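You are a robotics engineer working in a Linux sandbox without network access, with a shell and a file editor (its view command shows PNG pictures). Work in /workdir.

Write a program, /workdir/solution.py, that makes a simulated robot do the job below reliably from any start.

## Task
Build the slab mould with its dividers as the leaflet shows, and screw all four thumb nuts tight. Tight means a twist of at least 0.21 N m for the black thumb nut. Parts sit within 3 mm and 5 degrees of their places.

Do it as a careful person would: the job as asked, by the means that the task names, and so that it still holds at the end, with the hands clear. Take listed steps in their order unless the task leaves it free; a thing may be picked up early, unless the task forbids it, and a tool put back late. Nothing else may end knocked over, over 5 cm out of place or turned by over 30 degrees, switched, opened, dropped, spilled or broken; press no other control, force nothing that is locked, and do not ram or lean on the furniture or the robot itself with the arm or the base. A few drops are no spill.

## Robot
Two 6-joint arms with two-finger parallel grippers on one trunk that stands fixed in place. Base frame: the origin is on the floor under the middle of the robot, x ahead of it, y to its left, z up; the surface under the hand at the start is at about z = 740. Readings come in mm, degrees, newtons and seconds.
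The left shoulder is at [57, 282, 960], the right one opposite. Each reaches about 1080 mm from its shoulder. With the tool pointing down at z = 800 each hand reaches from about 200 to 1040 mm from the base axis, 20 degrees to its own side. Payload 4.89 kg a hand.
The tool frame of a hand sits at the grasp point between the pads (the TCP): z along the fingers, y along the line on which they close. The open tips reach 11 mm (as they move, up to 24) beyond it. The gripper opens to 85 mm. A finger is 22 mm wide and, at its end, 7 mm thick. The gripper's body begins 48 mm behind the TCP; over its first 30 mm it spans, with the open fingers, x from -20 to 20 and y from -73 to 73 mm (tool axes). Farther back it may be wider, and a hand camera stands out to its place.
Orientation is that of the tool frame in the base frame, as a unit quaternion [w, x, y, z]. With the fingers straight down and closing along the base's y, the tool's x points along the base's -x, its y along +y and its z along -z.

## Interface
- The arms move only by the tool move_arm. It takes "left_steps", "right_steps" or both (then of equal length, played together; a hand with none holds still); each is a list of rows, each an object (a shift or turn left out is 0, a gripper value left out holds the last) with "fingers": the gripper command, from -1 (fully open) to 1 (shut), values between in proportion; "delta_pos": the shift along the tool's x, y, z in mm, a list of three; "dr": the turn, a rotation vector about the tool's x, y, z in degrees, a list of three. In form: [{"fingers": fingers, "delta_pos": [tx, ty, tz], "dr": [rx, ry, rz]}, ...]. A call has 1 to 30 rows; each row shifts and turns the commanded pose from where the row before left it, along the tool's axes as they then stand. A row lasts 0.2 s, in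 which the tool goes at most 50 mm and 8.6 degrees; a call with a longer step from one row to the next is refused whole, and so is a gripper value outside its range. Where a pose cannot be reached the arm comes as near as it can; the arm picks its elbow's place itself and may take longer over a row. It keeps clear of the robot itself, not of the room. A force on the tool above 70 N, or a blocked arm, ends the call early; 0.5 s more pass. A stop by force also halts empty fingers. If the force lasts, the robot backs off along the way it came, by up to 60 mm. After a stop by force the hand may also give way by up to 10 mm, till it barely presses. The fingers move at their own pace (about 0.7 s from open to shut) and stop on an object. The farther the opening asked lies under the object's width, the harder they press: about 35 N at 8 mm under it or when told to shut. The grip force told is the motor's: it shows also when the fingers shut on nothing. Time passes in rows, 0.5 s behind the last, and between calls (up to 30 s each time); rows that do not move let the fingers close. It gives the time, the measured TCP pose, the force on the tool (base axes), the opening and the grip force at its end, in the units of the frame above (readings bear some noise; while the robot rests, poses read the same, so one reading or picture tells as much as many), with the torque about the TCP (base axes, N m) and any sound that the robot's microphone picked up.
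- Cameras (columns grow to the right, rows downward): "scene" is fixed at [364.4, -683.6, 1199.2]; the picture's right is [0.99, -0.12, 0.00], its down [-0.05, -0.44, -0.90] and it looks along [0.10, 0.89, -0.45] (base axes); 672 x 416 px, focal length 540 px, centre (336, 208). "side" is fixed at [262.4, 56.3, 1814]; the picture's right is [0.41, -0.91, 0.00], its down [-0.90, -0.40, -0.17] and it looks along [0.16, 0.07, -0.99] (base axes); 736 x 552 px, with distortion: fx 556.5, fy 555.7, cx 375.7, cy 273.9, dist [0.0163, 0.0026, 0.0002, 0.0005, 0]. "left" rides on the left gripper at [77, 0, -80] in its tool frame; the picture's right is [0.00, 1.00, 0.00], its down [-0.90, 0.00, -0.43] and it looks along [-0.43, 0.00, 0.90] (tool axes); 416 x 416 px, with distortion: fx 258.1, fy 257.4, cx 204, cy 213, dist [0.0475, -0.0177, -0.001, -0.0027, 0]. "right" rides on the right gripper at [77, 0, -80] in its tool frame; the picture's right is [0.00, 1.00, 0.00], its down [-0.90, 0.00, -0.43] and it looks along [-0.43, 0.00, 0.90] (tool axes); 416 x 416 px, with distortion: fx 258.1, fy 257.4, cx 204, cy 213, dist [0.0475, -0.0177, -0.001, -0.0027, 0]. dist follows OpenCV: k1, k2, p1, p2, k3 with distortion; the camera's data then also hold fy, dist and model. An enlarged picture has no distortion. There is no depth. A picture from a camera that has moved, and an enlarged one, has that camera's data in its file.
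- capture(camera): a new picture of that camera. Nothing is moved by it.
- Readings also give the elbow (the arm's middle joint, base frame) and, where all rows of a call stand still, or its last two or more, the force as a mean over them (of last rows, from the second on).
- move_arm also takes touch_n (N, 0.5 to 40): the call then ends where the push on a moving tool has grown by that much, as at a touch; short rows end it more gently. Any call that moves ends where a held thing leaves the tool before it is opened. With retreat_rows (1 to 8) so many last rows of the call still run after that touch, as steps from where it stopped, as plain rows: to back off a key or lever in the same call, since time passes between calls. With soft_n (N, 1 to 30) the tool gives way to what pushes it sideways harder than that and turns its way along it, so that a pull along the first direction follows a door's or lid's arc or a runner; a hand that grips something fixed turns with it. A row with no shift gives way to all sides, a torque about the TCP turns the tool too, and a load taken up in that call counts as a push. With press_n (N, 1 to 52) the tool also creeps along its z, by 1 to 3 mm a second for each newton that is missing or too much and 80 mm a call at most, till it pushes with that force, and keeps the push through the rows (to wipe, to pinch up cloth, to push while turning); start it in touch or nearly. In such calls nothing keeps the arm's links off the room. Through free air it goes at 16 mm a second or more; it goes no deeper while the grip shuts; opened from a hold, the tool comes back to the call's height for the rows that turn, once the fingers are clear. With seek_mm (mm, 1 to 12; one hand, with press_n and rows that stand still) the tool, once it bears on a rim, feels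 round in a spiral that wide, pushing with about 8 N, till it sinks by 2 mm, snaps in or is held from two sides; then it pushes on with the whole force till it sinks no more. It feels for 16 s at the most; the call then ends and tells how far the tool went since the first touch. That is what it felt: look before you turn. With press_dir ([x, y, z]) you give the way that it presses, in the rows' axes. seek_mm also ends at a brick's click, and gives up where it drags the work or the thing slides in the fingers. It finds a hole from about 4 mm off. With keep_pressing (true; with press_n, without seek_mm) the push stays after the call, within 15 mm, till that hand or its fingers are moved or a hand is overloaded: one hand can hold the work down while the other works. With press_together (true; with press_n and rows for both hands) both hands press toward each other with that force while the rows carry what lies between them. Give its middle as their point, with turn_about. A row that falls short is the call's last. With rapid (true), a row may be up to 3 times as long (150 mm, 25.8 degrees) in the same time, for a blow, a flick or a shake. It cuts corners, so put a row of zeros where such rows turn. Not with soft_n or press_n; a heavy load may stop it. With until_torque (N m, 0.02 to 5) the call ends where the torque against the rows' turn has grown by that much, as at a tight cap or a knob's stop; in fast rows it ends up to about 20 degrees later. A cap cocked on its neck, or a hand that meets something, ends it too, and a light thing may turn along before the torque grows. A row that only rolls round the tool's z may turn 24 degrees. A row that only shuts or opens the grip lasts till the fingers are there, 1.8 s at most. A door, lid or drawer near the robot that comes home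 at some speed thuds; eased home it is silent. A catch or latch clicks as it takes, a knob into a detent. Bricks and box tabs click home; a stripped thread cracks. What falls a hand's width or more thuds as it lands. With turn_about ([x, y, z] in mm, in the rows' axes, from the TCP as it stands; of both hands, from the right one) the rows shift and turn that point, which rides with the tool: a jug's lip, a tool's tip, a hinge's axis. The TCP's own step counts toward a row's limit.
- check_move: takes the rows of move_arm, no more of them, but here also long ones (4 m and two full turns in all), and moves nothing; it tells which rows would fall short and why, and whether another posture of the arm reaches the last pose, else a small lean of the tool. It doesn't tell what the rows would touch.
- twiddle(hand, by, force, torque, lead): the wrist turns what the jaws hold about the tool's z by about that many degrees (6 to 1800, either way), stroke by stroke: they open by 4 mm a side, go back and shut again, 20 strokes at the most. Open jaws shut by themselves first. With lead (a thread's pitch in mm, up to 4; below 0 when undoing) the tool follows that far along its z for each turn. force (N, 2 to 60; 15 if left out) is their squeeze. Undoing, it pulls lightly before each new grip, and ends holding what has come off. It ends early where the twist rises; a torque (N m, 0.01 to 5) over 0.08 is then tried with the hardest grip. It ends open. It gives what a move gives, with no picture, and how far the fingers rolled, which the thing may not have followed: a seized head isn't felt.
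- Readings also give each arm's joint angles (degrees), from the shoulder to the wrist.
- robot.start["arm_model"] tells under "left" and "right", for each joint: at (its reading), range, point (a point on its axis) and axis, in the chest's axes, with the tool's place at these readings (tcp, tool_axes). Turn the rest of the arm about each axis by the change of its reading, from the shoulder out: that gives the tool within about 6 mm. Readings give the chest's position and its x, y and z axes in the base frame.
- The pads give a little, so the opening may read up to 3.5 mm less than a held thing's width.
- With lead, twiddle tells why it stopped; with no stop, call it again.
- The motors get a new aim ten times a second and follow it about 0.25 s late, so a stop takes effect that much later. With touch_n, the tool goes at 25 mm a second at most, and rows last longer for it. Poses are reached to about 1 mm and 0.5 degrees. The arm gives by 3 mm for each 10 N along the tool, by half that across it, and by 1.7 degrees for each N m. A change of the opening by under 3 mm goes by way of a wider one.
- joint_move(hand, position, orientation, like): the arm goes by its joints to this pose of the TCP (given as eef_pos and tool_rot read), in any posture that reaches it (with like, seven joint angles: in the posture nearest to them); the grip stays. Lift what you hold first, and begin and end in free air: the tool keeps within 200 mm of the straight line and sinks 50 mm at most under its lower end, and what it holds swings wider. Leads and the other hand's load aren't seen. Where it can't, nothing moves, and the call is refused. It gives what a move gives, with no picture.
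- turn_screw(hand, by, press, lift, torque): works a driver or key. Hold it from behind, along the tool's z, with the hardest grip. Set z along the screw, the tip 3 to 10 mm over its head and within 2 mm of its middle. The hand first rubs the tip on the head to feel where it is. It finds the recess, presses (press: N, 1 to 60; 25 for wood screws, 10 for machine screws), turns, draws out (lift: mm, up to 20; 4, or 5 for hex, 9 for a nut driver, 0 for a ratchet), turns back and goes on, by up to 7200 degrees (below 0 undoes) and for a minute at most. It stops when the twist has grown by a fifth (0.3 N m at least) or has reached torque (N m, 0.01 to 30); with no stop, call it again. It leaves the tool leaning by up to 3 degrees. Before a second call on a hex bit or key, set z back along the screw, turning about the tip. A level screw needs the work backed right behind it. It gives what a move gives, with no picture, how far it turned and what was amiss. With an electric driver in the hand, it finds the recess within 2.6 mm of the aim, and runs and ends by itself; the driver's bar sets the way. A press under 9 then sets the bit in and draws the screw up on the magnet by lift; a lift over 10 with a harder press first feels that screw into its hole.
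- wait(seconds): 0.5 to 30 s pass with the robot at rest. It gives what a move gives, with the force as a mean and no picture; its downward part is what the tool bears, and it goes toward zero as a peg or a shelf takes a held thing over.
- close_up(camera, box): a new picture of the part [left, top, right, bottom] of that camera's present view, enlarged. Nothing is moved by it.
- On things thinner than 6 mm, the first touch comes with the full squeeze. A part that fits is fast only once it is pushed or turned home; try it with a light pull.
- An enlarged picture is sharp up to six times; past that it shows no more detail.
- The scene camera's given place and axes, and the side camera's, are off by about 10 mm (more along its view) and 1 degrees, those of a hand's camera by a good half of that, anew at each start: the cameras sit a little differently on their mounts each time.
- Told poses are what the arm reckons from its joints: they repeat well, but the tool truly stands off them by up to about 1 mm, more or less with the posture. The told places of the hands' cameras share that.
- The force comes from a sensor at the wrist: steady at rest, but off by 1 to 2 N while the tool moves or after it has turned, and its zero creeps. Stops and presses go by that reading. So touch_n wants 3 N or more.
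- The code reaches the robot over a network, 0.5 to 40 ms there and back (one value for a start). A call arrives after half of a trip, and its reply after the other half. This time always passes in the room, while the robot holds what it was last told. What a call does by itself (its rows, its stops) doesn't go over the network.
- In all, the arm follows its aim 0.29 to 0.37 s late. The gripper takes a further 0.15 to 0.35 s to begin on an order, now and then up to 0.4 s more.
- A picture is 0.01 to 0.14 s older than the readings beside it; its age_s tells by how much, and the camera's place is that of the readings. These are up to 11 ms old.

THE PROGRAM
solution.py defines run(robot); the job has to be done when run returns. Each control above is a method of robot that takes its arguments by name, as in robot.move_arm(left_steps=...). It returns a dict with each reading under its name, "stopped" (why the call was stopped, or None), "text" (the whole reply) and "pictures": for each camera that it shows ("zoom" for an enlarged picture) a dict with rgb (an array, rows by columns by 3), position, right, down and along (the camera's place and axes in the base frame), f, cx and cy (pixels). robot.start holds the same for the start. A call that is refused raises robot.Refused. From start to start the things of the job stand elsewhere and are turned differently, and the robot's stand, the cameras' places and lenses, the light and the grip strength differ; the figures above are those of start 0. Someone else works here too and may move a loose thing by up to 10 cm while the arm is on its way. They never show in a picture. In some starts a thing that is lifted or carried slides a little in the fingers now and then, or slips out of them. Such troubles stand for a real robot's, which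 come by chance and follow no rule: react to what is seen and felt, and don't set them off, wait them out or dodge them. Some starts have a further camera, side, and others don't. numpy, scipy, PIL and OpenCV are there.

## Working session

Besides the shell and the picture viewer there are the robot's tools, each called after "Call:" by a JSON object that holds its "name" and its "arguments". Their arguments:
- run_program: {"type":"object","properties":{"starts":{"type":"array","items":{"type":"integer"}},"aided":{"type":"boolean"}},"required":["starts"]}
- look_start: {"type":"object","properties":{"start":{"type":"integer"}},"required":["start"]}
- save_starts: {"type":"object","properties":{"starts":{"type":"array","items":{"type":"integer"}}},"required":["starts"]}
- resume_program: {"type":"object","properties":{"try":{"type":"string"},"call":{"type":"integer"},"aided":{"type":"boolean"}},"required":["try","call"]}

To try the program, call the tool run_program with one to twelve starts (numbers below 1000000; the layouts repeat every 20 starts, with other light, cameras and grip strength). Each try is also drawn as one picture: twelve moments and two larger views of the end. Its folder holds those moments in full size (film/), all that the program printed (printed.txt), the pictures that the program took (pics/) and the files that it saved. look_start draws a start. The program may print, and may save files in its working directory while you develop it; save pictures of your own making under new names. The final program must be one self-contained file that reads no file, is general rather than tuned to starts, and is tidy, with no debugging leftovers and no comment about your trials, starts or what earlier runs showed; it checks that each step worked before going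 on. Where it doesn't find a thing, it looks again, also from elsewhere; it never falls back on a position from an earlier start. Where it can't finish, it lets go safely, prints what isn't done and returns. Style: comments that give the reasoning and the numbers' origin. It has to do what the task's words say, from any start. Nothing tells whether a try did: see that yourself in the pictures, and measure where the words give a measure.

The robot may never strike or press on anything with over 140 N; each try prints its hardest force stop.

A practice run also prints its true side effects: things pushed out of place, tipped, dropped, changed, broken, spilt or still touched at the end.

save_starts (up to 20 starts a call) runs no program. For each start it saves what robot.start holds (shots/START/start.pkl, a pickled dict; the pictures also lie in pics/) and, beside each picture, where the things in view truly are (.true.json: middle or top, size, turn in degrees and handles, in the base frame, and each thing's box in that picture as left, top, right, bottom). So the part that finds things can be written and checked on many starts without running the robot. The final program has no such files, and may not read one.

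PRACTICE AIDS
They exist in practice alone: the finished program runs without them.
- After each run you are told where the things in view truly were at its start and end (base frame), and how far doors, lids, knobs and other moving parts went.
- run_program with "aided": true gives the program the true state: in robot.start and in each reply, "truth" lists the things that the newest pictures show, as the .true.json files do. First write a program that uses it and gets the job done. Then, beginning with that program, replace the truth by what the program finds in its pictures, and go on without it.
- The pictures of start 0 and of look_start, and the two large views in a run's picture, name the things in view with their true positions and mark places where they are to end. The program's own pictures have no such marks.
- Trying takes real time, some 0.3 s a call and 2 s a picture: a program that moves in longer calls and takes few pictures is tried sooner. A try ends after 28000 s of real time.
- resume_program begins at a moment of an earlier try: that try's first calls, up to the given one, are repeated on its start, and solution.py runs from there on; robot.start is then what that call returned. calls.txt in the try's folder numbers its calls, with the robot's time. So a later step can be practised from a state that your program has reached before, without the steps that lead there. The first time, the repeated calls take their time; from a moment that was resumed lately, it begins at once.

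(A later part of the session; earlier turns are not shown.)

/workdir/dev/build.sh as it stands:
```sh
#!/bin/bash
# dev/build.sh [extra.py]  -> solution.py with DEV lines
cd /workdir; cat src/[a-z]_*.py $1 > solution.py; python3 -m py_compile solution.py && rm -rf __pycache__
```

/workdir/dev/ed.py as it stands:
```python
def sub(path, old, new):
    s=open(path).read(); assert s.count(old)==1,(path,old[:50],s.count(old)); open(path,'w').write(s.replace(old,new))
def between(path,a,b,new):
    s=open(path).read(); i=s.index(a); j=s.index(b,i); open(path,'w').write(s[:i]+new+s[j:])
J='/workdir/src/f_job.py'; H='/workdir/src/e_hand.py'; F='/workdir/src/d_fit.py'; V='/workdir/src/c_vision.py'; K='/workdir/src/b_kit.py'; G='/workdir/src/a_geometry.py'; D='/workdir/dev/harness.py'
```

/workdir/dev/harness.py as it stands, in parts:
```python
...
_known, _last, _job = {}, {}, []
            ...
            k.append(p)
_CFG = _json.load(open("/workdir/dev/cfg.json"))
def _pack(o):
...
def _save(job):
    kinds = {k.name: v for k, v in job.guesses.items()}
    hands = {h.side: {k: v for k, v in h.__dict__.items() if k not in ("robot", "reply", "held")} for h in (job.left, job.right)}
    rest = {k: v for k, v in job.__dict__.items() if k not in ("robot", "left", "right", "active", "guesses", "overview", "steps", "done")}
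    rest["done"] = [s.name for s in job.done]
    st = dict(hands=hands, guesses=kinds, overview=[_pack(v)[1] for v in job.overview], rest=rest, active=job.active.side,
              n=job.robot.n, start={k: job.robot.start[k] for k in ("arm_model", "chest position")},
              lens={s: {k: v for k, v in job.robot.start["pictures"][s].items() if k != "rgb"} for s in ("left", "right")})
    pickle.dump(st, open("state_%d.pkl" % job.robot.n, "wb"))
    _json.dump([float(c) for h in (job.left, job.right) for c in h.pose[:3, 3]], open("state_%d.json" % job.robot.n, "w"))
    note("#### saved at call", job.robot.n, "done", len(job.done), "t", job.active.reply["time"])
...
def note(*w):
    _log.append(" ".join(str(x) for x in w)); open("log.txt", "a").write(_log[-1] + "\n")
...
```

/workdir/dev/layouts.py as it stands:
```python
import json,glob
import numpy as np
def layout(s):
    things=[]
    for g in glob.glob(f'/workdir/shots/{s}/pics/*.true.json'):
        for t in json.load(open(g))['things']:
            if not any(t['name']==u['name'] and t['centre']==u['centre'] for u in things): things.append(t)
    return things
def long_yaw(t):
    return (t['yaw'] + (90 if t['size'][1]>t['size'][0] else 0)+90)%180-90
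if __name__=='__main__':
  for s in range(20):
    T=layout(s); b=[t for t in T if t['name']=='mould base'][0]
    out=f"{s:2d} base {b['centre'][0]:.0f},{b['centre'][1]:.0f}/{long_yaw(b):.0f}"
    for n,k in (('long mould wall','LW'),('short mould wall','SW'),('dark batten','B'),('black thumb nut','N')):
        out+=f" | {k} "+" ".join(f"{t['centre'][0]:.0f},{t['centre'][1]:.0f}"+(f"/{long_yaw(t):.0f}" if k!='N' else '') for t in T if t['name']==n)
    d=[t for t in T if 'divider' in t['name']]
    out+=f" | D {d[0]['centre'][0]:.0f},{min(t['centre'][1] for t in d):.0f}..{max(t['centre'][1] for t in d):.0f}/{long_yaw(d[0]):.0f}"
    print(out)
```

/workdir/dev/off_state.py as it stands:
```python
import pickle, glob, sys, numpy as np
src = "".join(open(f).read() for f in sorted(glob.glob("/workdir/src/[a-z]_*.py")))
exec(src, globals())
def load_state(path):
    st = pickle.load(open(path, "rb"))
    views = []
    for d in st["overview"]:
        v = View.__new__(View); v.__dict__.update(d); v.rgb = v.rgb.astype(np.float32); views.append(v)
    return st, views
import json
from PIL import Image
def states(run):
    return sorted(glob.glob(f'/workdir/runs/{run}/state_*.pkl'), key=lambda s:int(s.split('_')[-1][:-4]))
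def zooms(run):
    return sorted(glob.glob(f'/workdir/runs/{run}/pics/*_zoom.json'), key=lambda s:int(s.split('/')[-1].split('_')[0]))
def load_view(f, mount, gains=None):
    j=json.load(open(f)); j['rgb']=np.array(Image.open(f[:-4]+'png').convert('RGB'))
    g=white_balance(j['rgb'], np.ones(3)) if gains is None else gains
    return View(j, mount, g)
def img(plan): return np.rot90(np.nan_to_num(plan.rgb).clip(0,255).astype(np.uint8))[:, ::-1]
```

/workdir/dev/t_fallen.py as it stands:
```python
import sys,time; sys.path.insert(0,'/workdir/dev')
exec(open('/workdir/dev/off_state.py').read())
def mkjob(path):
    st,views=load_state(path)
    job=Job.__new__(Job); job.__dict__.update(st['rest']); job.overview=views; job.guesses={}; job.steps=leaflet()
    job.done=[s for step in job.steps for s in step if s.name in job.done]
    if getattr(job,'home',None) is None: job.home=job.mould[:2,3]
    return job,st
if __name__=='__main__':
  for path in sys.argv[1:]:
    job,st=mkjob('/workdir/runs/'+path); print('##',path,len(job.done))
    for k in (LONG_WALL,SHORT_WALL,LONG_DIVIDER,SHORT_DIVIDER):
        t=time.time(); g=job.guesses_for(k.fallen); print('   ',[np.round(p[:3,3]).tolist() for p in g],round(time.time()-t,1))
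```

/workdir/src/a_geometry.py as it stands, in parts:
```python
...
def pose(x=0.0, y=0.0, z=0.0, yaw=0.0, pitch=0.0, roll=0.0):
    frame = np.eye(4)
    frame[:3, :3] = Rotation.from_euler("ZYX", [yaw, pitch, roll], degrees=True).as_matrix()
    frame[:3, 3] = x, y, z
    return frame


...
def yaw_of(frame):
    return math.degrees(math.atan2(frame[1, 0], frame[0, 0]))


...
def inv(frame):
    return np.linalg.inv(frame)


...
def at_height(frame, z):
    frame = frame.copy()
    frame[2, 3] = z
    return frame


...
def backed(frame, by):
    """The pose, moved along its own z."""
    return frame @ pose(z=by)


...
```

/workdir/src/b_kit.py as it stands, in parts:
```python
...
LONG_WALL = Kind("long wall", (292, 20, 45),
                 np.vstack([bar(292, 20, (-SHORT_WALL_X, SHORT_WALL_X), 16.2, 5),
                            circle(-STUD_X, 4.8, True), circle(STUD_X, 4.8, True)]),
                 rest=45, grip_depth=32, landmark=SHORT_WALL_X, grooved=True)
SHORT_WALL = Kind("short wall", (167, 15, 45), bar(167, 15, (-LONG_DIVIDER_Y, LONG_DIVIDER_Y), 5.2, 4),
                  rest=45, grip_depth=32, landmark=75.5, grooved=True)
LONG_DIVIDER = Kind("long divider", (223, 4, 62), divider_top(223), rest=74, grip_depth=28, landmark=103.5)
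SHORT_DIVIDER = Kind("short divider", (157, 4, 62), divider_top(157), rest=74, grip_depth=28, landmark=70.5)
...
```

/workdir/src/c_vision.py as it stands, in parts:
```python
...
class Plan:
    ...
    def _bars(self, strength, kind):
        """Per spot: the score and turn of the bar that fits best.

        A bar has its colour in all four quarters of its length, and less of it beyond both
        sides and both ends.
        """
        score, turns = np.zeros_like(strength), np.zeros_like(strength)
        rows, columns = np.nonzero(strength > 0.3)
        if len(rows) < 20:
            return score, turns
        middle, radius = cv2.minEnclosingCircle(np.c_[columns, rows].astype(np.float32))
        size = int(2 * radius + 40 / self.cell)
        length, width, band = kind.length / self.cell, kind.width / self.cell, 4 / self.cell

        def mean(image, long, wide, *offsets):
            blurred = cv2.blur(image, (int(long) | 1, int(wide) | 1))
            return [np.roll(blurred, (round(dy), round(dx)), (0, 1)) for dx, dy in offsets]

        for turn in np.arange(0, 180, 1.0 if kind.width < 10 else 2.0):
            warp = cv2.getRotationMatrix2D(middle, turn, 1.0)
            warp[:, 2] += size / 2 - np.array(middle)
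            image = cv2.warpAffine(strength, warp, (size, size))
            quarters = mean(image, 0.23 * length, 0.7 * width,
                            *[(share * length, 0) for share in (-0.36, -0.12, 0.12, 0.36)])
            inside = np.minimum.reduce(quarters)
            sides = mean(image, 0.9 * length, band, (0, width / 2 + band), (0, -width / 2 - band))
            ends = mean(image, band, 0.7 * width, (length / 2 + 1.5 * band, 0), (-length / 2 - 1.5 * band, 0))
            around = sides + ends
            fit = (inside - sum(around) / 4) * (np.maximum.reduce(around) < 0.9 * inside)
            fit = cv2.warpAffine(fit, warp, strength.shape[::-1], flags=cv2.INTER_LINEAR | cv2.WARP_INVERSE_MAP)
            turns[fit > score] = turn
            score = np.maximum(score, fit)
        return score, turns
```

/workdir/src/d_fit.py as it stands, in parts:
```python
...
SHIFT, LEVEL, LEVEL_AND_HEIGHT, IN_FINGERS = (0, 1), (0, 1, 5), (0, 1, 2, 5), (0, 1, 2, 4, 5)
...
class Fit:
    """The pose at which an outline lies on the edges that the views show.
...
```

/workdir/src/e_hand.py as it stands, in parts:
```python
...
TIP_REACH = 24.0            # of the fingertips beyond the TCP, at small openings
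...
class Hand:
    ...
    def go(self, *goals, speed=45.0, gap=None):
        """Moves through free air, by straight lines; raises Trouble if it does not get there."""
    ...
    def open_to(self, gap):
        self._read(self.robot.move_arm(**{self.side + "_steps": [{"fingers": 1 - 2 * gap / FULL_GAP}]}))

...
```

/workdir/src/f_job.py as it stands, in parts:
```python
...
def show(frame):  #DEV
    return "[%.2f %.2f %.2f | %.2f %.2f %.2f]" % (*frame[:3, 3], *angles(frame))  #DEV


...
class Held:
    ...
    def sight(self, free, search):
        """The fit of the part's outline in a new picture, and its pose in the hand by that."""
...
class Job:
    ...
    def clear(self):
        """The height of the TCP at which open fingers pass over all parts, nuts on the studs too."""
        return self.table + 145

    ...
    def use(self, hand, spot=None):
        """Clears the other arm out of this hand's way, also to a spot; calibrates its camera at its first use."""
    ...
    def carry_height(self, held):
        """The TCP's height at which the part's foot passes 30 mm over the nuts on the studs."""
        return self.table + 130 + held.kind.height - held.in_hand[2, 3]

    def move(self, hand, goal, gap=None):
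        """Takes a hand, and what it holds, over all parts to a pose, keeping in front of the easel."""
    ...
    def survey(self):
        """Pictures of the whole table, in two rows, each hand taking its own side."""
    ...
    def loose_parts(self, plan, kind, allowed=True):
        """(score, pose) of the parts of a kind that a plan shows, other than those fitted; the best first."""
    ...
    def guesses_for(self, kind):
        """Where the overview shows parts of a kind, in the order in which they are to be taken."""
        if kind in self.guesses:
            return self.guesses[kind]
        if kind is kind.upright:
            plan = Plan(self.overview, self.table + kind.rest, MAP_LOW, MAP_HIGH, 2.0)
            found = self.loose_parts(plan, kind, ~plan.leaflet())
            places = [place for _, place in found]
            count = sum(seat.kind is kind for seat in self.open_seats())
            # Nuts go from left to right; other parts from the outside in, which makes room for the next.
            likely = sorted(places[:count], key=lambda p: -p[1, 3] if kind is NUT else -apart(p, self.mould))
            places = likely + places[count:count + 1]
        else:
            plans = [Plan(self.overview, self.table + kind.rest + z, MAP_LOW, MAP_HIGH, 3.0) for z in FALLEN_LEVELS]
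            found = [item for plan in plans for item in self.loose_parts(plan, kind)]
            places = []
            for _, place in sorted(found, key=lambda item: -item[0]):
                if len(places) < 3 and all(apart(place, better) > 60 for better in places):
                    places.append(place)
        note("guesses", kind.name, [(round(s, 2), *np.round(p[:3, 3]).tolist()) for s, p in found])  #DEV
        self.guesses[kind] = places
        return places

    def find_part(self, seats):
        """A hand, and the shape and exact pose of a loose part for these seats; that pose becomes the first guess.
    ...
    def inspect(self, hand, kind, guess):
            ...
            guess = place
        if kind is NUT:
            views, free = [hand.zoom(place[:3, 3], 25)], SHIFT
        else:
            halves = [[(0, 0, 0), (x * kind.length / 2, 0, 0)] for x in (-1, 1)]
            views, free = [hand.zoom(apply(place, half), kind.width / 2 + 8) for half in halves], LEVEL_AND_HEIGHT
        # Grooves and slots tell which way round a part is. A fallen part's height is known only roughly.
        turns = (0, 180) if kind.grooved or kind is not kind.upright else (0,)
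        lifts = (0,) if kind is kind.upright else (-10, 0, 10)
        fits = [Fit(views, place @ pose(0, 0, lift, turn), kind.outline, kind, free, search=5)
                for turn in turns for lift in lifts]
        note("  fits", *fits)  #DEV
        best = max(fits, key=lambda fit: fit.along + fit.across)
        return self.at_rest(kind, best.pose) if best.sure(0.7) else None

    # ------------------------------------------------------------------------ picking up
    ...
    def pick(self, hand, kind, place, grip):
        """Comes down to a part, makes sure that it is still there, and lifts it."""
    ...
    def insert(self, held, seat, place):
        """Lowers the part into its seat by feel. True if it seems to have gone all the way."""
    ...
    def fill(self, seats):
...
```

View /workdir/view/a.png

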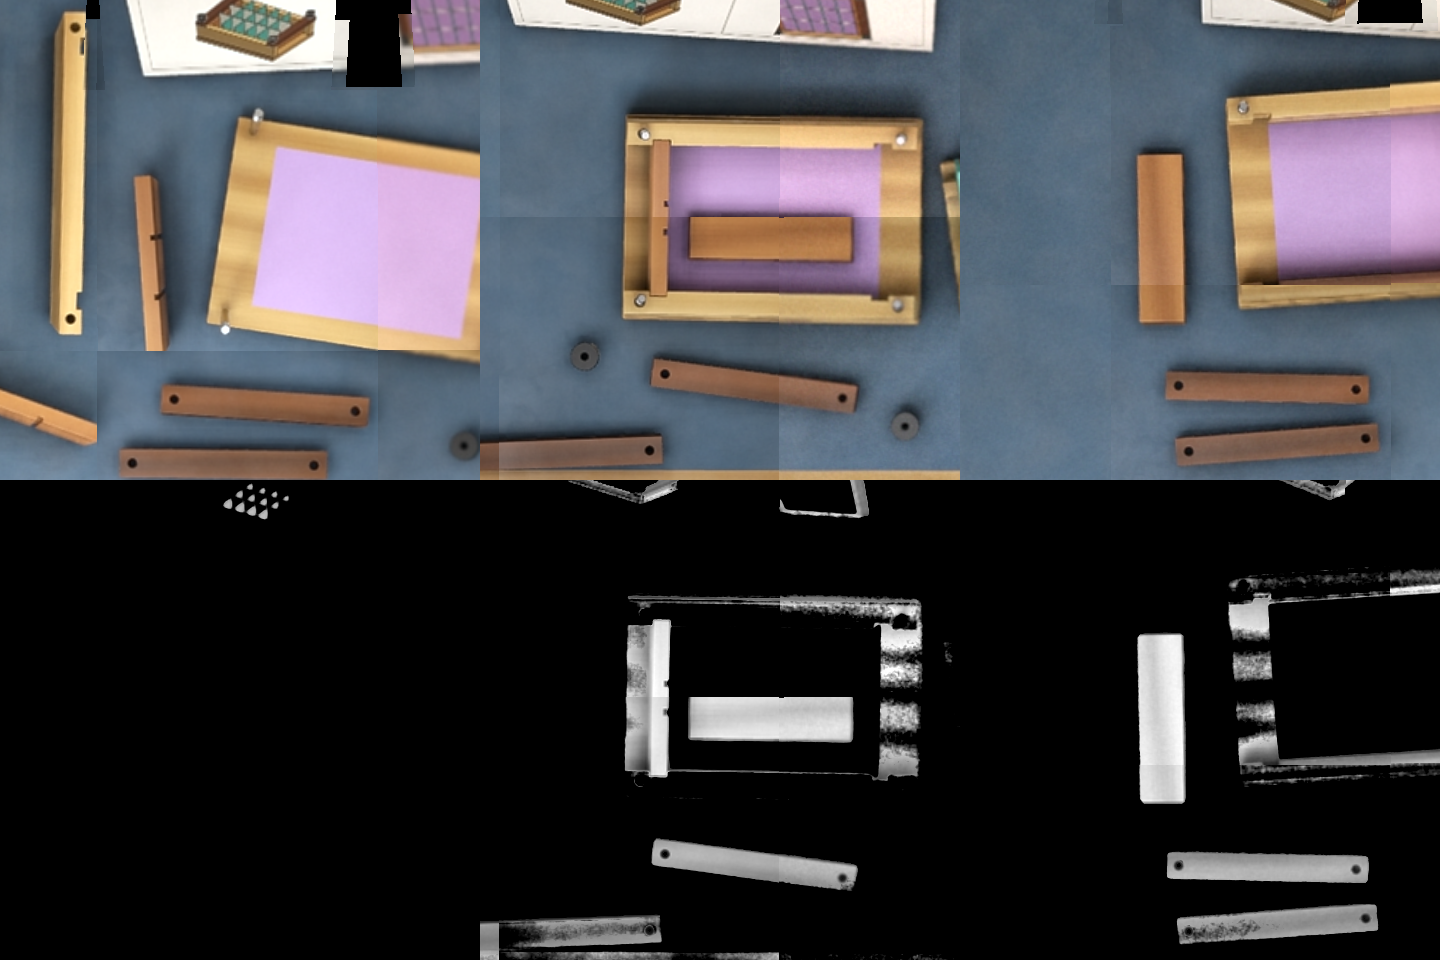

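```bash
cd /workdir; python3 - <<'E'
import sys; sys.path.insert(0,'dev')
from ed import *
sub(V,'''            quarters = mean(image, 0.23 * length, 0.7 * width,
                            *[(share * length, 0) for share in (-0.36, -0.12, 0.12, 0.36)])
''','''            quarters = mean(image, 0.23 * length, 0.7 * width / len(strips),
                            *[(x * length, y * width) for x in (-0.36, -0.12, 0.12, 0.36) for y in strips])
''')
sub(V,'''
        def mean(image, long''','''        strips = (-0.33, 0, 0.33) if kind.width > 40 else (0,)

        def mean(image, long''')
sub(V,'''        A bar has its colour in all four quarters of its length, and less of it beyond both
        sides and both ends.''','''        A bar has its colour in all four quarters of its length, a broad one in three strips of
        each, and less of it beyond both sides and both ends.''')
E
for p in 024_start22/state_765.pkl 024_start33/state_390.pkl; do python3 dev/t_fallen.py $p > /tmp/p_$(echo $p | tr '/' '_').txt 2>&1 & done; wait; for p in 020_start1/state_492.pkl 024_start20/state_208.pkl; do python3 dev/t_fallen.py $p > /tmp/p_$(echo $p | tr '/' '_').txt 2>&1 & done; wait; cat /tmp/p_0*.txt | cut -c1-300
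```

```text
## 020_start1/state_492.pkl 3
guesses fallen long wall [(0.25, 602.0, 247.0, 760.0), (0.29, 602.0, 244.0, 780.0), (0.63, 518.0, 112.0, 808.0)]
    [[518.0, 112.0, 808.0], [602.0, 244.0, 780.0]] 7.5
guesses fallen short wall [(0.81, 572.0, 337.0, 755.0), (0.28, 638.0, -2.0, 755.0), (0.81, 569.0, 334.0, 775.0), (0.3, 641.0, -5.0, 775.0), (0.58, 566.0, 328.0, 803.0), (0.37, 626.0, -8.0, 803.0), (0.4, 635.0, -11.0, 831.0)]
    [[569.0, 334.0, 775.0], [635.0, -11.0, 831.0]] 13.1
guesses fallen long divider []
    [] 15.3
guesses fallen short divider []
    [] 6.7
## 024_start20/state_208.pkl 1
guesses fallen long wall [(0.29, 527.0, 289.0, 760.0), (0.28, 527.0, 40.0, 760.0), (0.3, 521.0, 292.0, 780.0), (0.29, 524.0, 40.0, 780.0), (0.31, 527.0, 292.0, 808.0), (0.3, 524.0, 37.0, 808.0)]
    [[527.0, 292.0, 808.0], [524.0, 37.0, 808.0]] 9.0
guesses fallen short wall []
    [] 13.2
guesses fallen long divider []
    [] 12.8
guesses fallen short divider []
    [] 6.9
## 024_start22/state_765.pkl 9
guesses fallen long wall []
    [] 7.2
guesses fallen short wall [(0.31, 635.0, -35.0, 756.0), (0.3, 650.0, 214.0, 776.0), (0.25, 635.0, -38.0, 776.0), (0.43, 620.0, -35.0, 804.0), (0.37, 656.0, 214.0, 804.0), (0.48, 626.0, -38.0, 832.0), (0.26, 650.0, 217.0, 832.0)]
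    [[626.0, -38.0, 832.0], [656.0, 214.0, 804.0]] 18.6
guesses fallen long divider []
    [] 21.0
guesses fallen short divider [(0.82, 638.0, 280.0, 745.0), (0.83, 638.0, 277.0, 765.0), (0.63, 641.0, 274.0, 793.0), (0.46, 641.0, 271.0, 821.0)]
    [[638.0, 277.0, 765.0]] 3.1
## 024_start33/state_390.pkl 3
guesses fallen long wall []
    [] 10.2
guesses fallen short wall [(0.76, 503.0, 100.0, 756.0), (0.71, 500.0, 97.0, 776.0), (0.48, 521.0, 223.0, 804.0), (0.3, 491.0, 97.0, 804.0), (0.41, 524.0, 226.0, 832.0)]
    [[503.0, 100.0, 756.0], [521.0, 223.0, 804.0]] 18.4
guesses fallen long divider []
    [] 20.1
guesses fallen short divider []
    [] 6.2
```

```bash
cd /workdir; python3 - <<'E'
import sys; sys.path.insert(0,'dev')
from ed import *
from layouts import layout
bases=[[t for t in layout(s) if t['name']=='mould base'][0]['centre'][:2] for s in range(20)]
sub(D,'_CFG = _json.load','_BASES = %r\ndef _layout(job): return int(np.argmin(np.linalg.norm(np.array(_BASES) - job.home, axis=1)))\n_CFG = _json.load'%bases)
sub(J,'''        lifts = (0,) if kind is kind.upright else (-10, 0, 10)
        fits = [Fit(views, place @ pose(0, 0, lift, turn), kind.outline, kind, free, search=5)
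''','''        lifts, reach = ((0,), 1.5) if kind is kind.upright else ((-20, -10, 0, 10), 3.0)
        fits = [Fit(views, place @ pose(0, 0, lift, turn), kind.outline, kind, free, search=5, reach=reach)
''')
sub(J,'''            found = [item for plan in plans for item in self.loose_parts(plan, kind)]
''','''            found = [item for plan in plans for item in self.loose_parts(plan, kind) if item[0] > 0.4]
''')
sub(J,'''        note("  fits", *fits)  #DEV
        best = max(fits, key=lambda fit: fit.along + fit.across)
''','''        best = max(fits, key=lambda fit: fit.along + fit.across)
        note("  fits", best, [(round(f.along, 2), round(f.across, 2), round(f.pose[2, 3])) for f in fits])  #DEV
''')
E
cat > dev/x_fallen.py <<'E'
job.use(job.left); job.survey()
L=_layout(job)
kind,where={0:(LONG_WALL,'own'),1:(SHORT_WALL,'own'),2:(LONG_DIVIDER,'liner'),3:(SHORT_DIVIDER,'liner'),
            4:(SHORT_WALL,'liner'),5:(SHORT_DIVIDER,'table'),6:(LONG_DIVIDER,'table'),8:(SHORT_WALL,'own2')}[L]
seats=[s for s in job.steps if s[0].kind is kind][0]
if where=='own2': job.guesses_for(kind).reverse(); job.guesses[kind]=[g for g in job.guesses[kind] if abs(g[1,3]-283)<30]
hand,shape,place=job.find_part(seats)
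grip=pose(0,0,TIP_REACH-kind.grip_depth,0 if abs(yaw_of(place))<90 else 180)
held=job.pick(hand,kind,place,grip)
if where.startswith('own'): spot=at_height(place@grip,job.table); sign=1 if L==0 else -1
elif where=='liner': spot=job.mould@pose(yaw=-90+(80 if L==2 else 20)); sign=1 if L%2 else -1
else: spot=pose(690 if L==5 else 650,(0 if L==5 else -150)-(70 if L==5 else 0),job.table,40 if L==5 else -10); sign=1
if where=='table':
    spot=pose(job.home[0]+30,job.home[1]-215,job.table,0) if L==5 else pose(400,-150,job.table,0)
    spot=pose(*{5:(470,-420,job.table,20),6:(520,-500,job.table,-10)}[L])
goal=spot@pose(0,0,12)@pose(roll=30*sign)@pose(0,0,kind.height-held.in_hand[2,3])
job.move(hand,at_height(spot,job.carry_height(held))); hand.go(goal,speed=20)
hand.held=None; hand.open_to(40); hand.go(backed(goal,60))
job.dropped,job.overview=True,[]
note("LAID",kind.name,where)
def fake_fit(held,grip,seat,target):
    job.move(held.hand,at_height(job.mould@target@inv(held.in_hand),job.carry_height(held)))
    note("FINAL in_hand",show(held.in_hand)); _last.clear(); held.sight(SHIFT,3); held.sight(IN_FINGERS,3); robot.capture(camera="scene")
    raise SystemExit
job.fit_part=fake_fit
if not kind.grooved: job.locate_seat=lambda *a:None
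_ho=job.hand_over
def ho(flat,grip):
    r=_ho(flat,grip); robot.capture(camera="scene"); return r
job.hand_over=ho
job.fill(seats)
E
echo '{"exec":"/workdir/dev/x_fallen.py","cap":620}' > dev/cfg.json; dev/build.sh dev/harness.py
```

```text
(no output)
```

Call:
{"name": "run_program", "arguments": {"starts": [0,1,2,3,4,5,6,8], "aided": true}}

```text
start 0: the program ran to its end; ended at 160 s after 165 calls; force stops 0; side effects: none; picture: runs/026_start0/film.png
truly, at the start (base frame, mm): mould base middle [525.0, 164.0, 782.0], turned -91.0 degrees; long mould wall middle [553.0, 572.0, 762.0], turned 15.0 degrees; short mould wall middle [438.0, 408.0, 762.0], turned -94.0 degrees; long divider middle [478.0, -209.0, 783.0], turned 0.0 degrees; dark batten middle [355.0, 190.0, 747.0], turned 1.0 degrees; long mould wall middle [437.0, 464.0, 762.0], turned 0.0 degrees; short mould wall middle [477.0, 352.0, 762.0], turned 96.0 degrees; long divider middle [478.0, -245.0, 783.0], turned 0.0 degrees; dark batten middle [295.0, 257.0, 747.0], turned 179.0 degrees; short divider middle [478.0, -65.0, 783.0], turned 0.0 degrees; short divider middle [478.0, -101.0, 783.0], turned 0.0 degrees; short divider middle [478.0, -137.0, 783.0], turned 0.0 degrees; short divider middle [478.0, -173.0, 783.0], turned 0.0 degrees; black thumb nut middle [640.0, -114.0, 749.0], turned -38.0 degrees; black thumb nut middle [306.0, 79.0, 749.0], turned -176.0 degrees; black thumb nut middle [337.0, -116.0, 749.0], turned -6.0 degrees
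truly, at the end (base frame, mm): mould base middle [525.0, 164.0, 782.0], turned -91.0 degrees; long mould wall middle [552.0, 575.0, 762.0], turned 15.0 degrees; short mould wall middle [438.0, 408.0, 762.0], turned -94.0 degrees; long divider middle [478.0, -209.0, 783.0], turned 0.0 degrees; dark batten middle [355.0, 190.0, 747.0], turned 1.0 degrees; long mould wall middle [437.0, 464.0, 762.0], turned 0.0 degrees; short mould wall middle [477.0, 352.0, 762.0], turned 96.0 degrees; long divider middle [478.0, -245.0, 783.0], turned 0.0 degrees; dark batten middle [295.0, 257.0, 747.0], turned 179.0 degrees; short divider middle [478.0, -65.0, 783.0], turned 0.0 degrees; short divider middle [478.0, -101.0, 783.0], turned 0.0 degrees; short divider middle [478.0, -137.0, 783.0], turned 0.0 degrees; short divider middle [478.0, -173.0, 783.0], turned 0.0 degrees; black thumb nut middle [640.0, -114.0, 749.0], turned -38.0 degrees; black thumb nut middle [306.0, 79.0, 749.0], turned -176.0 degrees; black thumb nut middle [337.0, -116.0, 749.0], turned -6.0 degrees
745, in _save
    pickle.dump(st, open("state_%d.pkl" % job.robot.n, "wb"))
    ~~~~~~~~~~~^^^^^^^^^^^^^^^^^^^^^^^^^^^^^^^^^^^^^^^^^^^^^^
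_pickle.PicklingError: Can't pickle <function fake_fit at 0x7ffb82103c40>: import of module '<run_path>' failed

start 1: the program ran to its end; ended at 164 s after 163 calls; force stops 0; side effects: none; picture: runs/026_start1/film.png
truly, at the start (base frame, mm): mould base middle [614.0, 119.0, 782.0], turned 94.0 degrees; long mould wall middle [512.0, 518.0, 762.0], turned 0.0 degrees; short mould wall middle [455.0, 421.0, 762.0], turned 99.0 degrees; long divider middle [528.0, -249.0, 783.0], turned 6.0 degrees; dark batten middle [421.0, 232.0, 747.0], turned 179.0 degrees; long mould wall middle [504.0, 617.0, 762.0], turned -166.0 degrees; short mould wall middle [566.0, 354.0, 762.0], turned -102.0 degrees; long divider middle [531.0, -285.0, 783.0], turned 6.0 degrees; dark batten middle [364.0, 222.0, 747.0], turned 4.0 degrees; short divider middle [513.0, -106.0, 783.0], turned 6.0 degrees; short divider middle [516.0, -141.0, 783.0], turned 6.0 degrees; short divider middle [520.0, -177.0, 783.0], turned 6.0 degrees; short divider middle [524.0, -213.0, 783.0], turned 6.0 degrees; black thumb nut middle [706.0, -93.0, 749.0], turned 48.0 degrees; black thumb nut middle [363.0, -163.0, 749.0], turned 146.0 degrees; black thumb nut middle [437.0, -38.0, 749.0], turned 21.0 degrees
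truly, at the end (base frame, mm): mould base middle [614.0, 119.0, 782.0], turned 94.0 degrees; long mould wall middle [512.0, 518.0, 762.0], turned 0.0 degrees; short mould wall middle [452.0, 434.0, 747.0], turned -81.0 degrees; long divider middle [528.0, -249.0, 783.0], turned 6.0 degrees; dark batten middle [421.0, 232.0, 747.0], turned 179.0 degrees; long mould wall middle [504.0, 617.0, 762.0], turned -166.0 degrees; short mould wall middle [566.0, 354.0, 762.0], turned -102.0 degrees; long divider middle [531.0, -285.0, 783.0], turned 6.0 degrees; dark batten middle [364.0, 222.0, 747.0], turned 4.0 degrees; short divider middle [513.0, -106.0, 783.0], turned 6.0 degrees; short divider middle [516.0, -141.0, 783.0], turned 6.0 degrees; short divider middle [520.0, -177.0, 783.0], turned 6.0 degrees; short divider middle [524.0, -213.0, 783.0], turned 6.0 degrees; black thumb nut middle [706.0, -93.0, 749.0], turned 48.0 degrees; black thumb nut middle [363.0, -163.0, 749.0], turned 146.0 degrees; black thumb nut middle [437.0, -38.0, 749.0], turned 21.0 degrees
745, in _save
    pickle.dump(st, open("state_%d.pkl" % job.robot.n, "wb"))
    ~~~~~~~~~~~^^^^^^^^^^^^^^^^^^^^^^^^^^^^^^^^^^^^^^^^^^^^^^
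_pickle.PicklingError: Can't pickle <function fake_fit at 0x7f4e2fd75260>: import of module '<run_path>' failed

start 2: the program ran to its end; ended at 164 s after 164 calls; force stops 0; side effects: none; picture: runs/026_start2/film.png
truly, at the start (base frame, mm): mould base middle [633.0, 91.0, 782.0], turned -99.0 degrees; long mould wall middle [697.0, 396.0, 762.0], turned 179.0 degrees; short mould wall middle [612.0, 304.0, 762.0], turned -86.0 degrees; long divider middle [648.0, -265.0, 783.0], turned -7.0 degrees; dark batten middle [469.0, 195.0, 747.0], turned -4.0 degrees; long mould wall middle [712.0, 520.0, 762.0], turned -9.0 degrees; short mould wall middle [465.0, 449.0, 762.0], turned 160.0 degrees; long divider middle [644.0, -301.0, 783.0], turned -7.0 degrees; dark batten middle [411.0, 236.0, 747.0], turned 179.0 degrees; short divider middle [665.0, -122.0, 783.0], turned -7.0 degrees; short divider middle [661.0, -158.0, 783.0], turned -7.0 degrees; short divider middle [657.0, -194.0, 783.0], turned -7.0 degrees; short divider middle [653.0, -229.0, 783.0], turned -7.0 degrees; black thumb nut middle [450.0, -150.0, 749.0], turned 72.0 degrees; black thumb nut middle [426.0, -88.0, 749.0], turned -149.0 degrees; black thumb nut middle [428.0, -7.0, 749.0], turned 115.0 degrees
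truly, at the end (base frame, mm): mould base middle [633.0, 91.0, 782.0], turned -99.0 degrees; long mould wall middle [697.0, 396.0, 762.0], turned 179.0 degrees; short mould wall middle [612.0, 304.0, 762.0], turned -86.0 degrees; long divider middle [648.0, -265.0, 783.0], turned -7.0 degrees; dark batten middle [469.0, 195.0, 747.0], turned -4.0 degrees; long mould wall middle [712.0, 520.0, 762.0], turned -9.0 degrees; short mould wall middle [465.0, 449.0, 762.0], turned 160.0 degrees; long divider middle [613.0, 98.0, 759.0], turned 71.0 degrees; dark batten middle [411.0, 236.0, 747.0], turned 179.0 degrees; short divider middle [665.0, -122.0, 783.0], turned -7.0 degrees; short divider middle [661.0, -158.0, 783.0], turned -7.0 degrees; short divider middle [657.0, -194.0, 783.0], turned -7.0 degrees; short divider middle [653.0, -229.0, 783.0], turned -7.0 degrees; black thumb nut middle [450.0, -150.0, 749.0], turned 72.0 degrees; black thumb nut middle [426.0, -88.0, 749.0], turned -149.0 degrees; black thumb nut middle [428.0, -7.0, 749.0], turned 115.0 degrees
745, in _save
    pickle.dump(st, open("state_%d.pkl" % job.robot.n, "wb"))
    ~~~~~~~~~~~^^^^^^^^^^^^^^^^^^^^^^^^^^^^^^^^^^^^^^^^^^^^^^
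_pickle.PicklingError: Can't pickle <function fake_fit at 0x7f9f39089260>: import of module '<run_path>' failed

start 3: the program ran to its end; ended at 163 s after 168 calls; force stops 0; side effects: none; picture: runs/026_start3/film.png
truly, at the start (base frame, mm): mould base middle [533.0, 97.0, 782.0], turned -80.0 degrees; long mould wall middle [534.0, 489.0, 762.0], turned 14.0 degrees; short mould wall middle [543.0, 348.0, 762.0], turned 79.0 degrees; long divider middle [532.0, -270.0, 783.0], turned -3.0 degrees; dark batten middle [374.0, 157.0, 747.0], turned 0.0 degrees; long mould wall middle [487.0, 411.0, 762.0], turned -3.0 degrees; short mould wall middle [488.0, 290.0, 762.0], turned -90.0 degrees; long divider middle [530.0, -306.0, 783.0], turned -3.0 degrees; dark batten middle [306.0, 173.0, 747.0], turned 8.0 degrees; short divider middle [540.0, -127.0, 783.0], turned -3.0 degrees; short divider middle [538.0, -163.0, 783.0], turned -3.0 degrees; short divider middle [536.0, -199.0, 783.0], turned -3.0 degrees; short divider middle [534.0, -235.0, 783.0], turned -3.0 degrees; black thumb nut middle [329.0, -87.0, 749.0], turned -138.0 degrees; black thumb nut middle [337.0, -342.0, 749.0], turned 107.0 degrees; black thumb nut middle [384.0, -173.0, 749.0], turned 52.0 degrees
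truly, at the end (base frame, mm): mould base middle [533.0, 97.0, 782.0], turned -80.0 degrees; long mould wall middle [534.0, 489.0, 762.0], turned 14.0 degrees; short mould wall middle [543.0, 348.0, 762.0], turned 79.0 degrees; long divider middle [532.0, -270.0, 783.0], turned -3.0 degrees; dark batten middle [374.0, 157.0, 747.0], turned 0.0 degrees; long mould wall middle [487.0, 411.0, 762.0], turned -3.0 degrees; short mould wall middle [488.0, 290.0, 762.0], turned -90.0 degrees; long divider middle [530.0, -306.0, 783.0], turned -3.0 degrees; dark batten middle [306.0, 173.0, 747.0], turned 8.0 degrees; short divider middle [540.0, -127.0, 783.0], turned -3.0 degrees; short divider middle [538.0, -163.0, 783.0], turned -3.0 degrees; short divider middle [536.0, -199.0, 783.0], turned -3.0 degrees; short divider middle [544.0, 80.0, 759.0], turned 30.0 degrees; black thumb nut middle [329.0, -87.0, 749.0], turned -138.0 degrees; black thumb nut middle [337.0, -342.0, 749.0], turned 107.0 degrees; black thumb nut middle [384.0, -173.0, 749.0], turned 52.0 degrees
745, in _save
    pickle.dump(st, open("state_%d.pkl" % job.robot.n, "wb"))
    ~~~~~~~~~~~^^^^^^^^^^^^^^^^^^^^^^^^^^^^^^^^^^^^^^^^^^^^^^
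_pickle.PicklingError: Can't pickle <function fake_fit at 0x7f863c819260>: import of module '<run_path>' failed

start 4: the program ran to its end; ended at 171 s after 167 calls; force stops 0; side effects: none; picture: runs/026_start4/film.png
truly, at the start (base frame, mm): mould base middle [596.0, 69.0, 782.0], turned -93.0 degrees; long mould wall middle [556.0, 412.0, 762.0], turned -2.0 degrees; short mould wall middle [559.0, 304.0, 762.0], turned -99.0 degrees; long divider middle [515.0, -261.0, 783.0], turned 2.0 degrees; dark batten middle [436.0, 120.0, 747.0], turned 6.0 degrees; long mould wall middle [567.0, 356.0, 762.0], turned -2.0 degrees; short mould wall middle [517.0, 253.0, 762.0], turned -90.0 degrees; long divider middle [516.0, -297.0, 783.0], turned 2.0 degrees; dark batten middle [342.0, 181.0, 747.0], turned -7.0 degrees; short divider middle [511.0, -117.0, 783.0], turned 2.0 degrees; short divider middle [512.0, -153.0, 783.0], turned 2.0 degrees; short divider middle [513.0, -189.0, 783.0], turned 2.0 degrees; short divider middle [514.0, -225.0, 783.0], turned 2.0 degrees; black thumb nut middle [362.0, 31.0, 749.0], turned -92.0 degrees; black thumb nut middle [382.0, -57.0, 749.0], turned -88.0 degrees; black thumb nut middle [413.0, 301.0, 749.0], turned -150.0 degrees
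truly, at the end (base frame, mm): mould base middle [596.0, 69.0, 782.0], turned -93.0 degrees; long mould wall middle [556.0, 412.0, 762.0], turned -2.0 degrees; short mould wall middle [589.0, 91.0, 764.0], turned 107.0 degrees; long divider middle [515.0, -261.0, 783.0], turned 2.0 degrees; dark batten middle [436.0, 120.0, 747.0], turned 6.0 degrees; long mould wall middle [567.0, 356.0, 762.0], turned -2.0 degrees; short mould wall middle [517.0, 253.0, 762.0], turned -90.0 degrees; long divider middle [516.0, -297.0, 783.0], turned 2.0 degrees; dark batten middle [342.0, 181.0, 747.0], turned -7.0 degrees; short divider middle [511.0, -117.0, 783.0], turned 2.0 degrees; short divider middle [512.0, -153.0, 783.0], turned 2.0 degrees; short divider middle [513.0, -189.0, 783.0], turned 2.0 degrees; short divider middle [514.0, -225.0, 783.0], turned 2.0 degrees; black thumb nut middle [362.0, 31.0, 749.0], turned -92.0 degrees; black thumb nut middle [382.0, -57.0, 749.0], turned -88.0 degrees; black thumb nut middle [413.0, 301.0, 749.0], turned -150.0 degrees
745, in _save
    pickle.dump(st, open("state_%d.pkl" % job.robot.n, "wb"))
    ~~~~~~~~~~~^^^^^^^^^^^^^^^^^^^^^^^^^^^^^^^^^^^^^^^^^^^^^^
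_pickle.PicklingError: Can't pickle <function fake_fit at 0x7fe261779260>: import of module '<run_path>' failed

start 5: the program ran to its end; ended at 159 s after 165 calls; force stops 0; side effects: none; picture: runs/026_start5/film.png
truly, at the start (base frame, mm): mould base middle [597.0, 137.0, 782.0], turned -96.0 degrees; long mould wall middle [568.0, 576.0, 762.0], turned -24.0 degrees; short mould wall middle [545.0, 393.0, 762.0], turned -95.0 degrees; long divider middle [526.0, -226.0, 783.0], turned 4.0 degrees; dark batten middle [438.0, 161.0, 747.0], turned 0.0 degrees; long mould wall middle [517.0, 450.0, 762.0], turned 4.0 degrees; short mould wall middle [580.0, 329.0, 762.0], turned -83.0 degrees; long divider middle [529.0, -262.0, 783.0], turned 4.0 degrees; dark batten middle [373.0, 155.0, 747.0], turned -175.0 degrees; short divider middle [516.0, -82.0, 783.0], turned 4.0 degrees; short divider middle [518.0, -118.0, 783.0], turned 4.0 degrees; short divider middle [521.0, -154.0, 783.0], turned 4.0 degrees; short divider middle [524.0, -190.0, 783.0], turned 4.0 degrees; black thumb nut middle [422.0, -7.0, 749.0], turned -180.0 degrees; black thumb nut middle [706.0, -61.0, 749.0], turned 163.0 degrees; black thumb nut middle [366.0, -193.0, 749.0], turned -54.0 degrees
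truly, at the end (base frame, mm): mould base middle [597.0, 137.0, 782.0], turned -96.0 degrees; long mould wall middle [568.0, 576.0, 762.0], turned -24.0 degrees; short mould wall middle [545.0, 393.0, 762.0], turned -95.0 degrees; long divider middle [526.0, -226.0, 783.0], turned 4.0 degrees; dark batten middle [438.0, 161.0, 747.0], turned 0.0 degrees; long mould wall middle [517.0, 450.0, 762.0], turned 4.0 degrees; short mould wall middle [580.0, 329.0, 762.0], turned -83.0 degrees; long divider middle [529.0, -262.0, 783.0], turned 4.0 degrees; dark batten middle [373.0, 155.0, 747.0], turned -175.0 degrees; short divider middle [516.0, -82.0, 783.0], turned 4.0 degrees; short divider middle [518.0, -118.0, 783.0], turned 4.0 degrees; short divider middle [521.0, -154.0, 783.0], turned 4.0 degrees; short divider middle [476.0, -437.0, 742.0], turned 20.0 degrees; black thumb nut middle [422.0, -7.0, 749.0], turned -180.0 degrees; black thumb nut middle [706.0, -61.0, 749.0], turned 163.0 degrees; black thumb nut middle [366.0, -193.0, 749.0], turned -54.0 degrees
745, in _save
    pickle.dump(st, open("state_%d.pkl" % job.robot.n, "wb"))
    ~~~~~~~~~~~^^^^^^^^^^^^^^^^^^^^^^^^^^^^^^^^^^^^^^^^^^^^^^
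_pickle.PicklingError: Can't pickle <function fake_fit at 0x7f7e42399b20>: import of module '<run_path>' failed

start 6: the program ran to its end; ended at 160 s after 162 calls; force stops 0; side effects: none; picture: runs/026_start6/film.png
truly, at the start (base frame, mm): mould base middle [535.0, 30.0, 782.0], turned -97.0 degrees; long mould wall middle [431.0, 459.0, 762.0], turned 17.0 degrees; short mould wall middle [550.0, 311.0, 762.0], turned -79.0 degrees; long divider middle [536.0, -331.0, 783.0], turned -9.0 degrees; dark batten middle [358.0, 213.0, 747.0], turned -9.0 degrees; long mould wall middle [599.0, 370.0, 762.0], turned -1.0 degrees; short mould wall middle [562.0, 226.0, 762.0], turned -88.0 degrees; long divider middle [531.0, -367.0, 783.0], turned -9.0 degrees; dark batten middle [286.0, 86.0, 747.0], turned -3.0 degrees; short divider middle [558.0, -189.0, 783.0], turned -9.0 degrees; short divider middle [553.0, -224.0, 783.0], turned -9.0 degrees; short divider middle [547.0, -260.0, 783.0], turned -9.0 degrees; short divider middle [542.0, -296.0, 783.0], turned -9.0 degrees; black thumb nut middle [357.0, -84.0, 749.0], turned -84.0 degrees; black thumb nut middle [408.0, -263.0, 749.0], turned 122.0 degrees; black thumb nut middle [428.0, 247.0, 749.0], turned -41.0 degrees
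truly, at the end (base frame, mm): mould base middle [535.0, 30.0, 782.0], turned -97.0 degrees; long mould wall middle [431.0, 459.0, 762.0], turned 17.0 degrees; short mould wall middle [550.0, 311.0, 762.0], turned -79.0 degrees; long divider middle [536.0, -331.0, 783.0], turned -9.0 degrees; dark batten middle [358.0, 213.0, 747.0], turned -9.0 degrees; long mould wall middle [599.0, 370.0, 762.0], turned -1.0 degrees; short mould wall middle [562.0, 226.0, 762.0], turned -88.0 degrees; long divider middle [516.0, -516.0, 742.0], turned -10.0 degrees; dark batten middle [286.0, 86.0, 747.0], turned -3.0 degrees; short divider middle [558.0, -189.0, 783.0], turned -9.0 degrees; short divider middle [553.0, -224.0, 783.0], turned -9.0 degrees; short divider middle [547.0, -260.0, 783.0], turned -9.0 degrees; short divider middle [542.0, -296.0, 783.0], turned -9.0 degrees; black thumb nut middle [357.0, -84.0, 749.0], turned -84.0 degrees; black thumb nut middle [408.0, -263.0, 749.0], turned 122.0 degrees; black thumb nut middle [428.0, 247.0, 749.0], turned -41.0 degrees
745, in _save
    pickle.dump(st, open("state_%d.pkl" % job.robot.n, "wb"))
    ~~~~~~~~~~~^^^^^^^^^^^^^^^^^^^^^^^^^^^^^^^^^^^^^^^^^^^^^^
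_pickle.PicklingError: Can't pickle <function fake_fit at 0x7fa64ef318a0>: import of module '<run_path>' failed

start 8: the program ran to its end; ended at 160 s after 164 calls; force stops 0; side effects: none; picture: runs/026_start8/film.png
truly, at the start (base frame, mm): mould base middle [511.0, 65.0, 782.0], turned -90.0 degrees; long mould wall middle [507.0, 533.0, 762.0], turned -171.0 degrees; short mould wall middle [485.0, 356.0, 762.0], turned 83.0 degrees; long divider middle [491.0, -285.0, 783.0], turned -3.0 degrees; dark batten middle [369.0, 188.0, 747.0], turned -3.0 degrees; long mould wall middle [493.0, 443.0, 762.0], turned 9.0 degrees; short mould wall middle [492.0, 283.0, 762.0], turned -105.0 degrees; long divider middle [489.0, -321.0, 783.0], turned -3.0 degrees; dark batten middle [300.0, 170.0, 747.0], turned -10.0 degrees; short divider middle [500.0, -141.0, 783.0], turned -3.0 degrees; short divider middle [498.0, -177.0, 783.0], turned -3.0 degrees; short divider middle [496.0, -213.0, 783.0], turned -3.0 degrees; short divider middle [493.0, -249.0, 783.0], turned -3.0 degrees; black thumb nut middle [311.0, -35.0, 749.0], turned -147.0 degrees; black thumb nut middle [273.0, -136.0, 749.0], turned 26.0 degrees; black thumb nut middle [343.0, -118.0, 749.0], turned -26.0 degrees
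truly, at the end (base frame, mm): mould base middle [511.0, 65.0, 782.0], turned -90.0 degrees; long mould wall middle [507.0, 533.0, 762.0], turned -171.0 degrees; short mould wall middle [488.0, 367.0, 762.0], turned 85.0 degrees; long divider middle [491.0, -285.0, 783.0], turned -3.0 degrees; dark batten middle [369.0, 188.0, 747.0], turned -3.0 degrees; long mould wall middle [493.0, 443.0, 762.0], turned 9.0 degrees; short mould wall middle [493.0, 291.0, 747.0], turned -106.0 degrees; long divider middle [489.0, -321.0, 783.0], turned -3.0 degrees; dark batten middle [300.0, 170.0, 747.0], turned -10.0 degrees; short divider middle [500.0, -141.0, 783.0], turned -3.0 degrees; short divider middle [498.0, -177.0, 783.0], turned -3.0 degrees; short divider middle [496.0, -213.0, 783.0], turned -3.0 degrees; short divider middle [493.0, -249.0, 783.0], turned -3.0 degrees; black thumb nut middle [311.0, -35.0, 749.0], turned -147.0 degrees; black thumb nut middle [273.0, -136.0, 749.0], turned 26.0 degrees; black thumb nut middle [343.0, -118.0, 749.0], turned -26.0 degrees
745, in _save
    pickle.dump(st, open("state_%d.pkl" % job.robot.n, "wb"))
    ~~~~~~~~~~~^^^^^^^^^^^^^^^^^^^^^^^^^^^^^^^^^^^^^^^^^^^^^^
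_pickle.PicklingError: Can't pickle <function fake_fit at 0x7f0b6e1d8e00>: import of module '<run_path>' failed
```

```bash
cd /workdir; python3 - <<'E'
import sys; sys.path.insert(0,'dev')
from ed import *
sub(D,'"steps", "done")}','"steps", "done") and not callable(v)}')
sub('/workdir/dev/x_fallen.py','pose(roll=30*sign)','pose(roll=(50 if kind is LONG_WALL else 30)*sign)')
sub('/workdir/dev/x_fallen.py','spot@pose(0,0,12)','spot@pose(0,0,25 if kind is LONG_WALL else 12)')
E
dev/build.sh dev/harness.py
```

```text
(no output)
```

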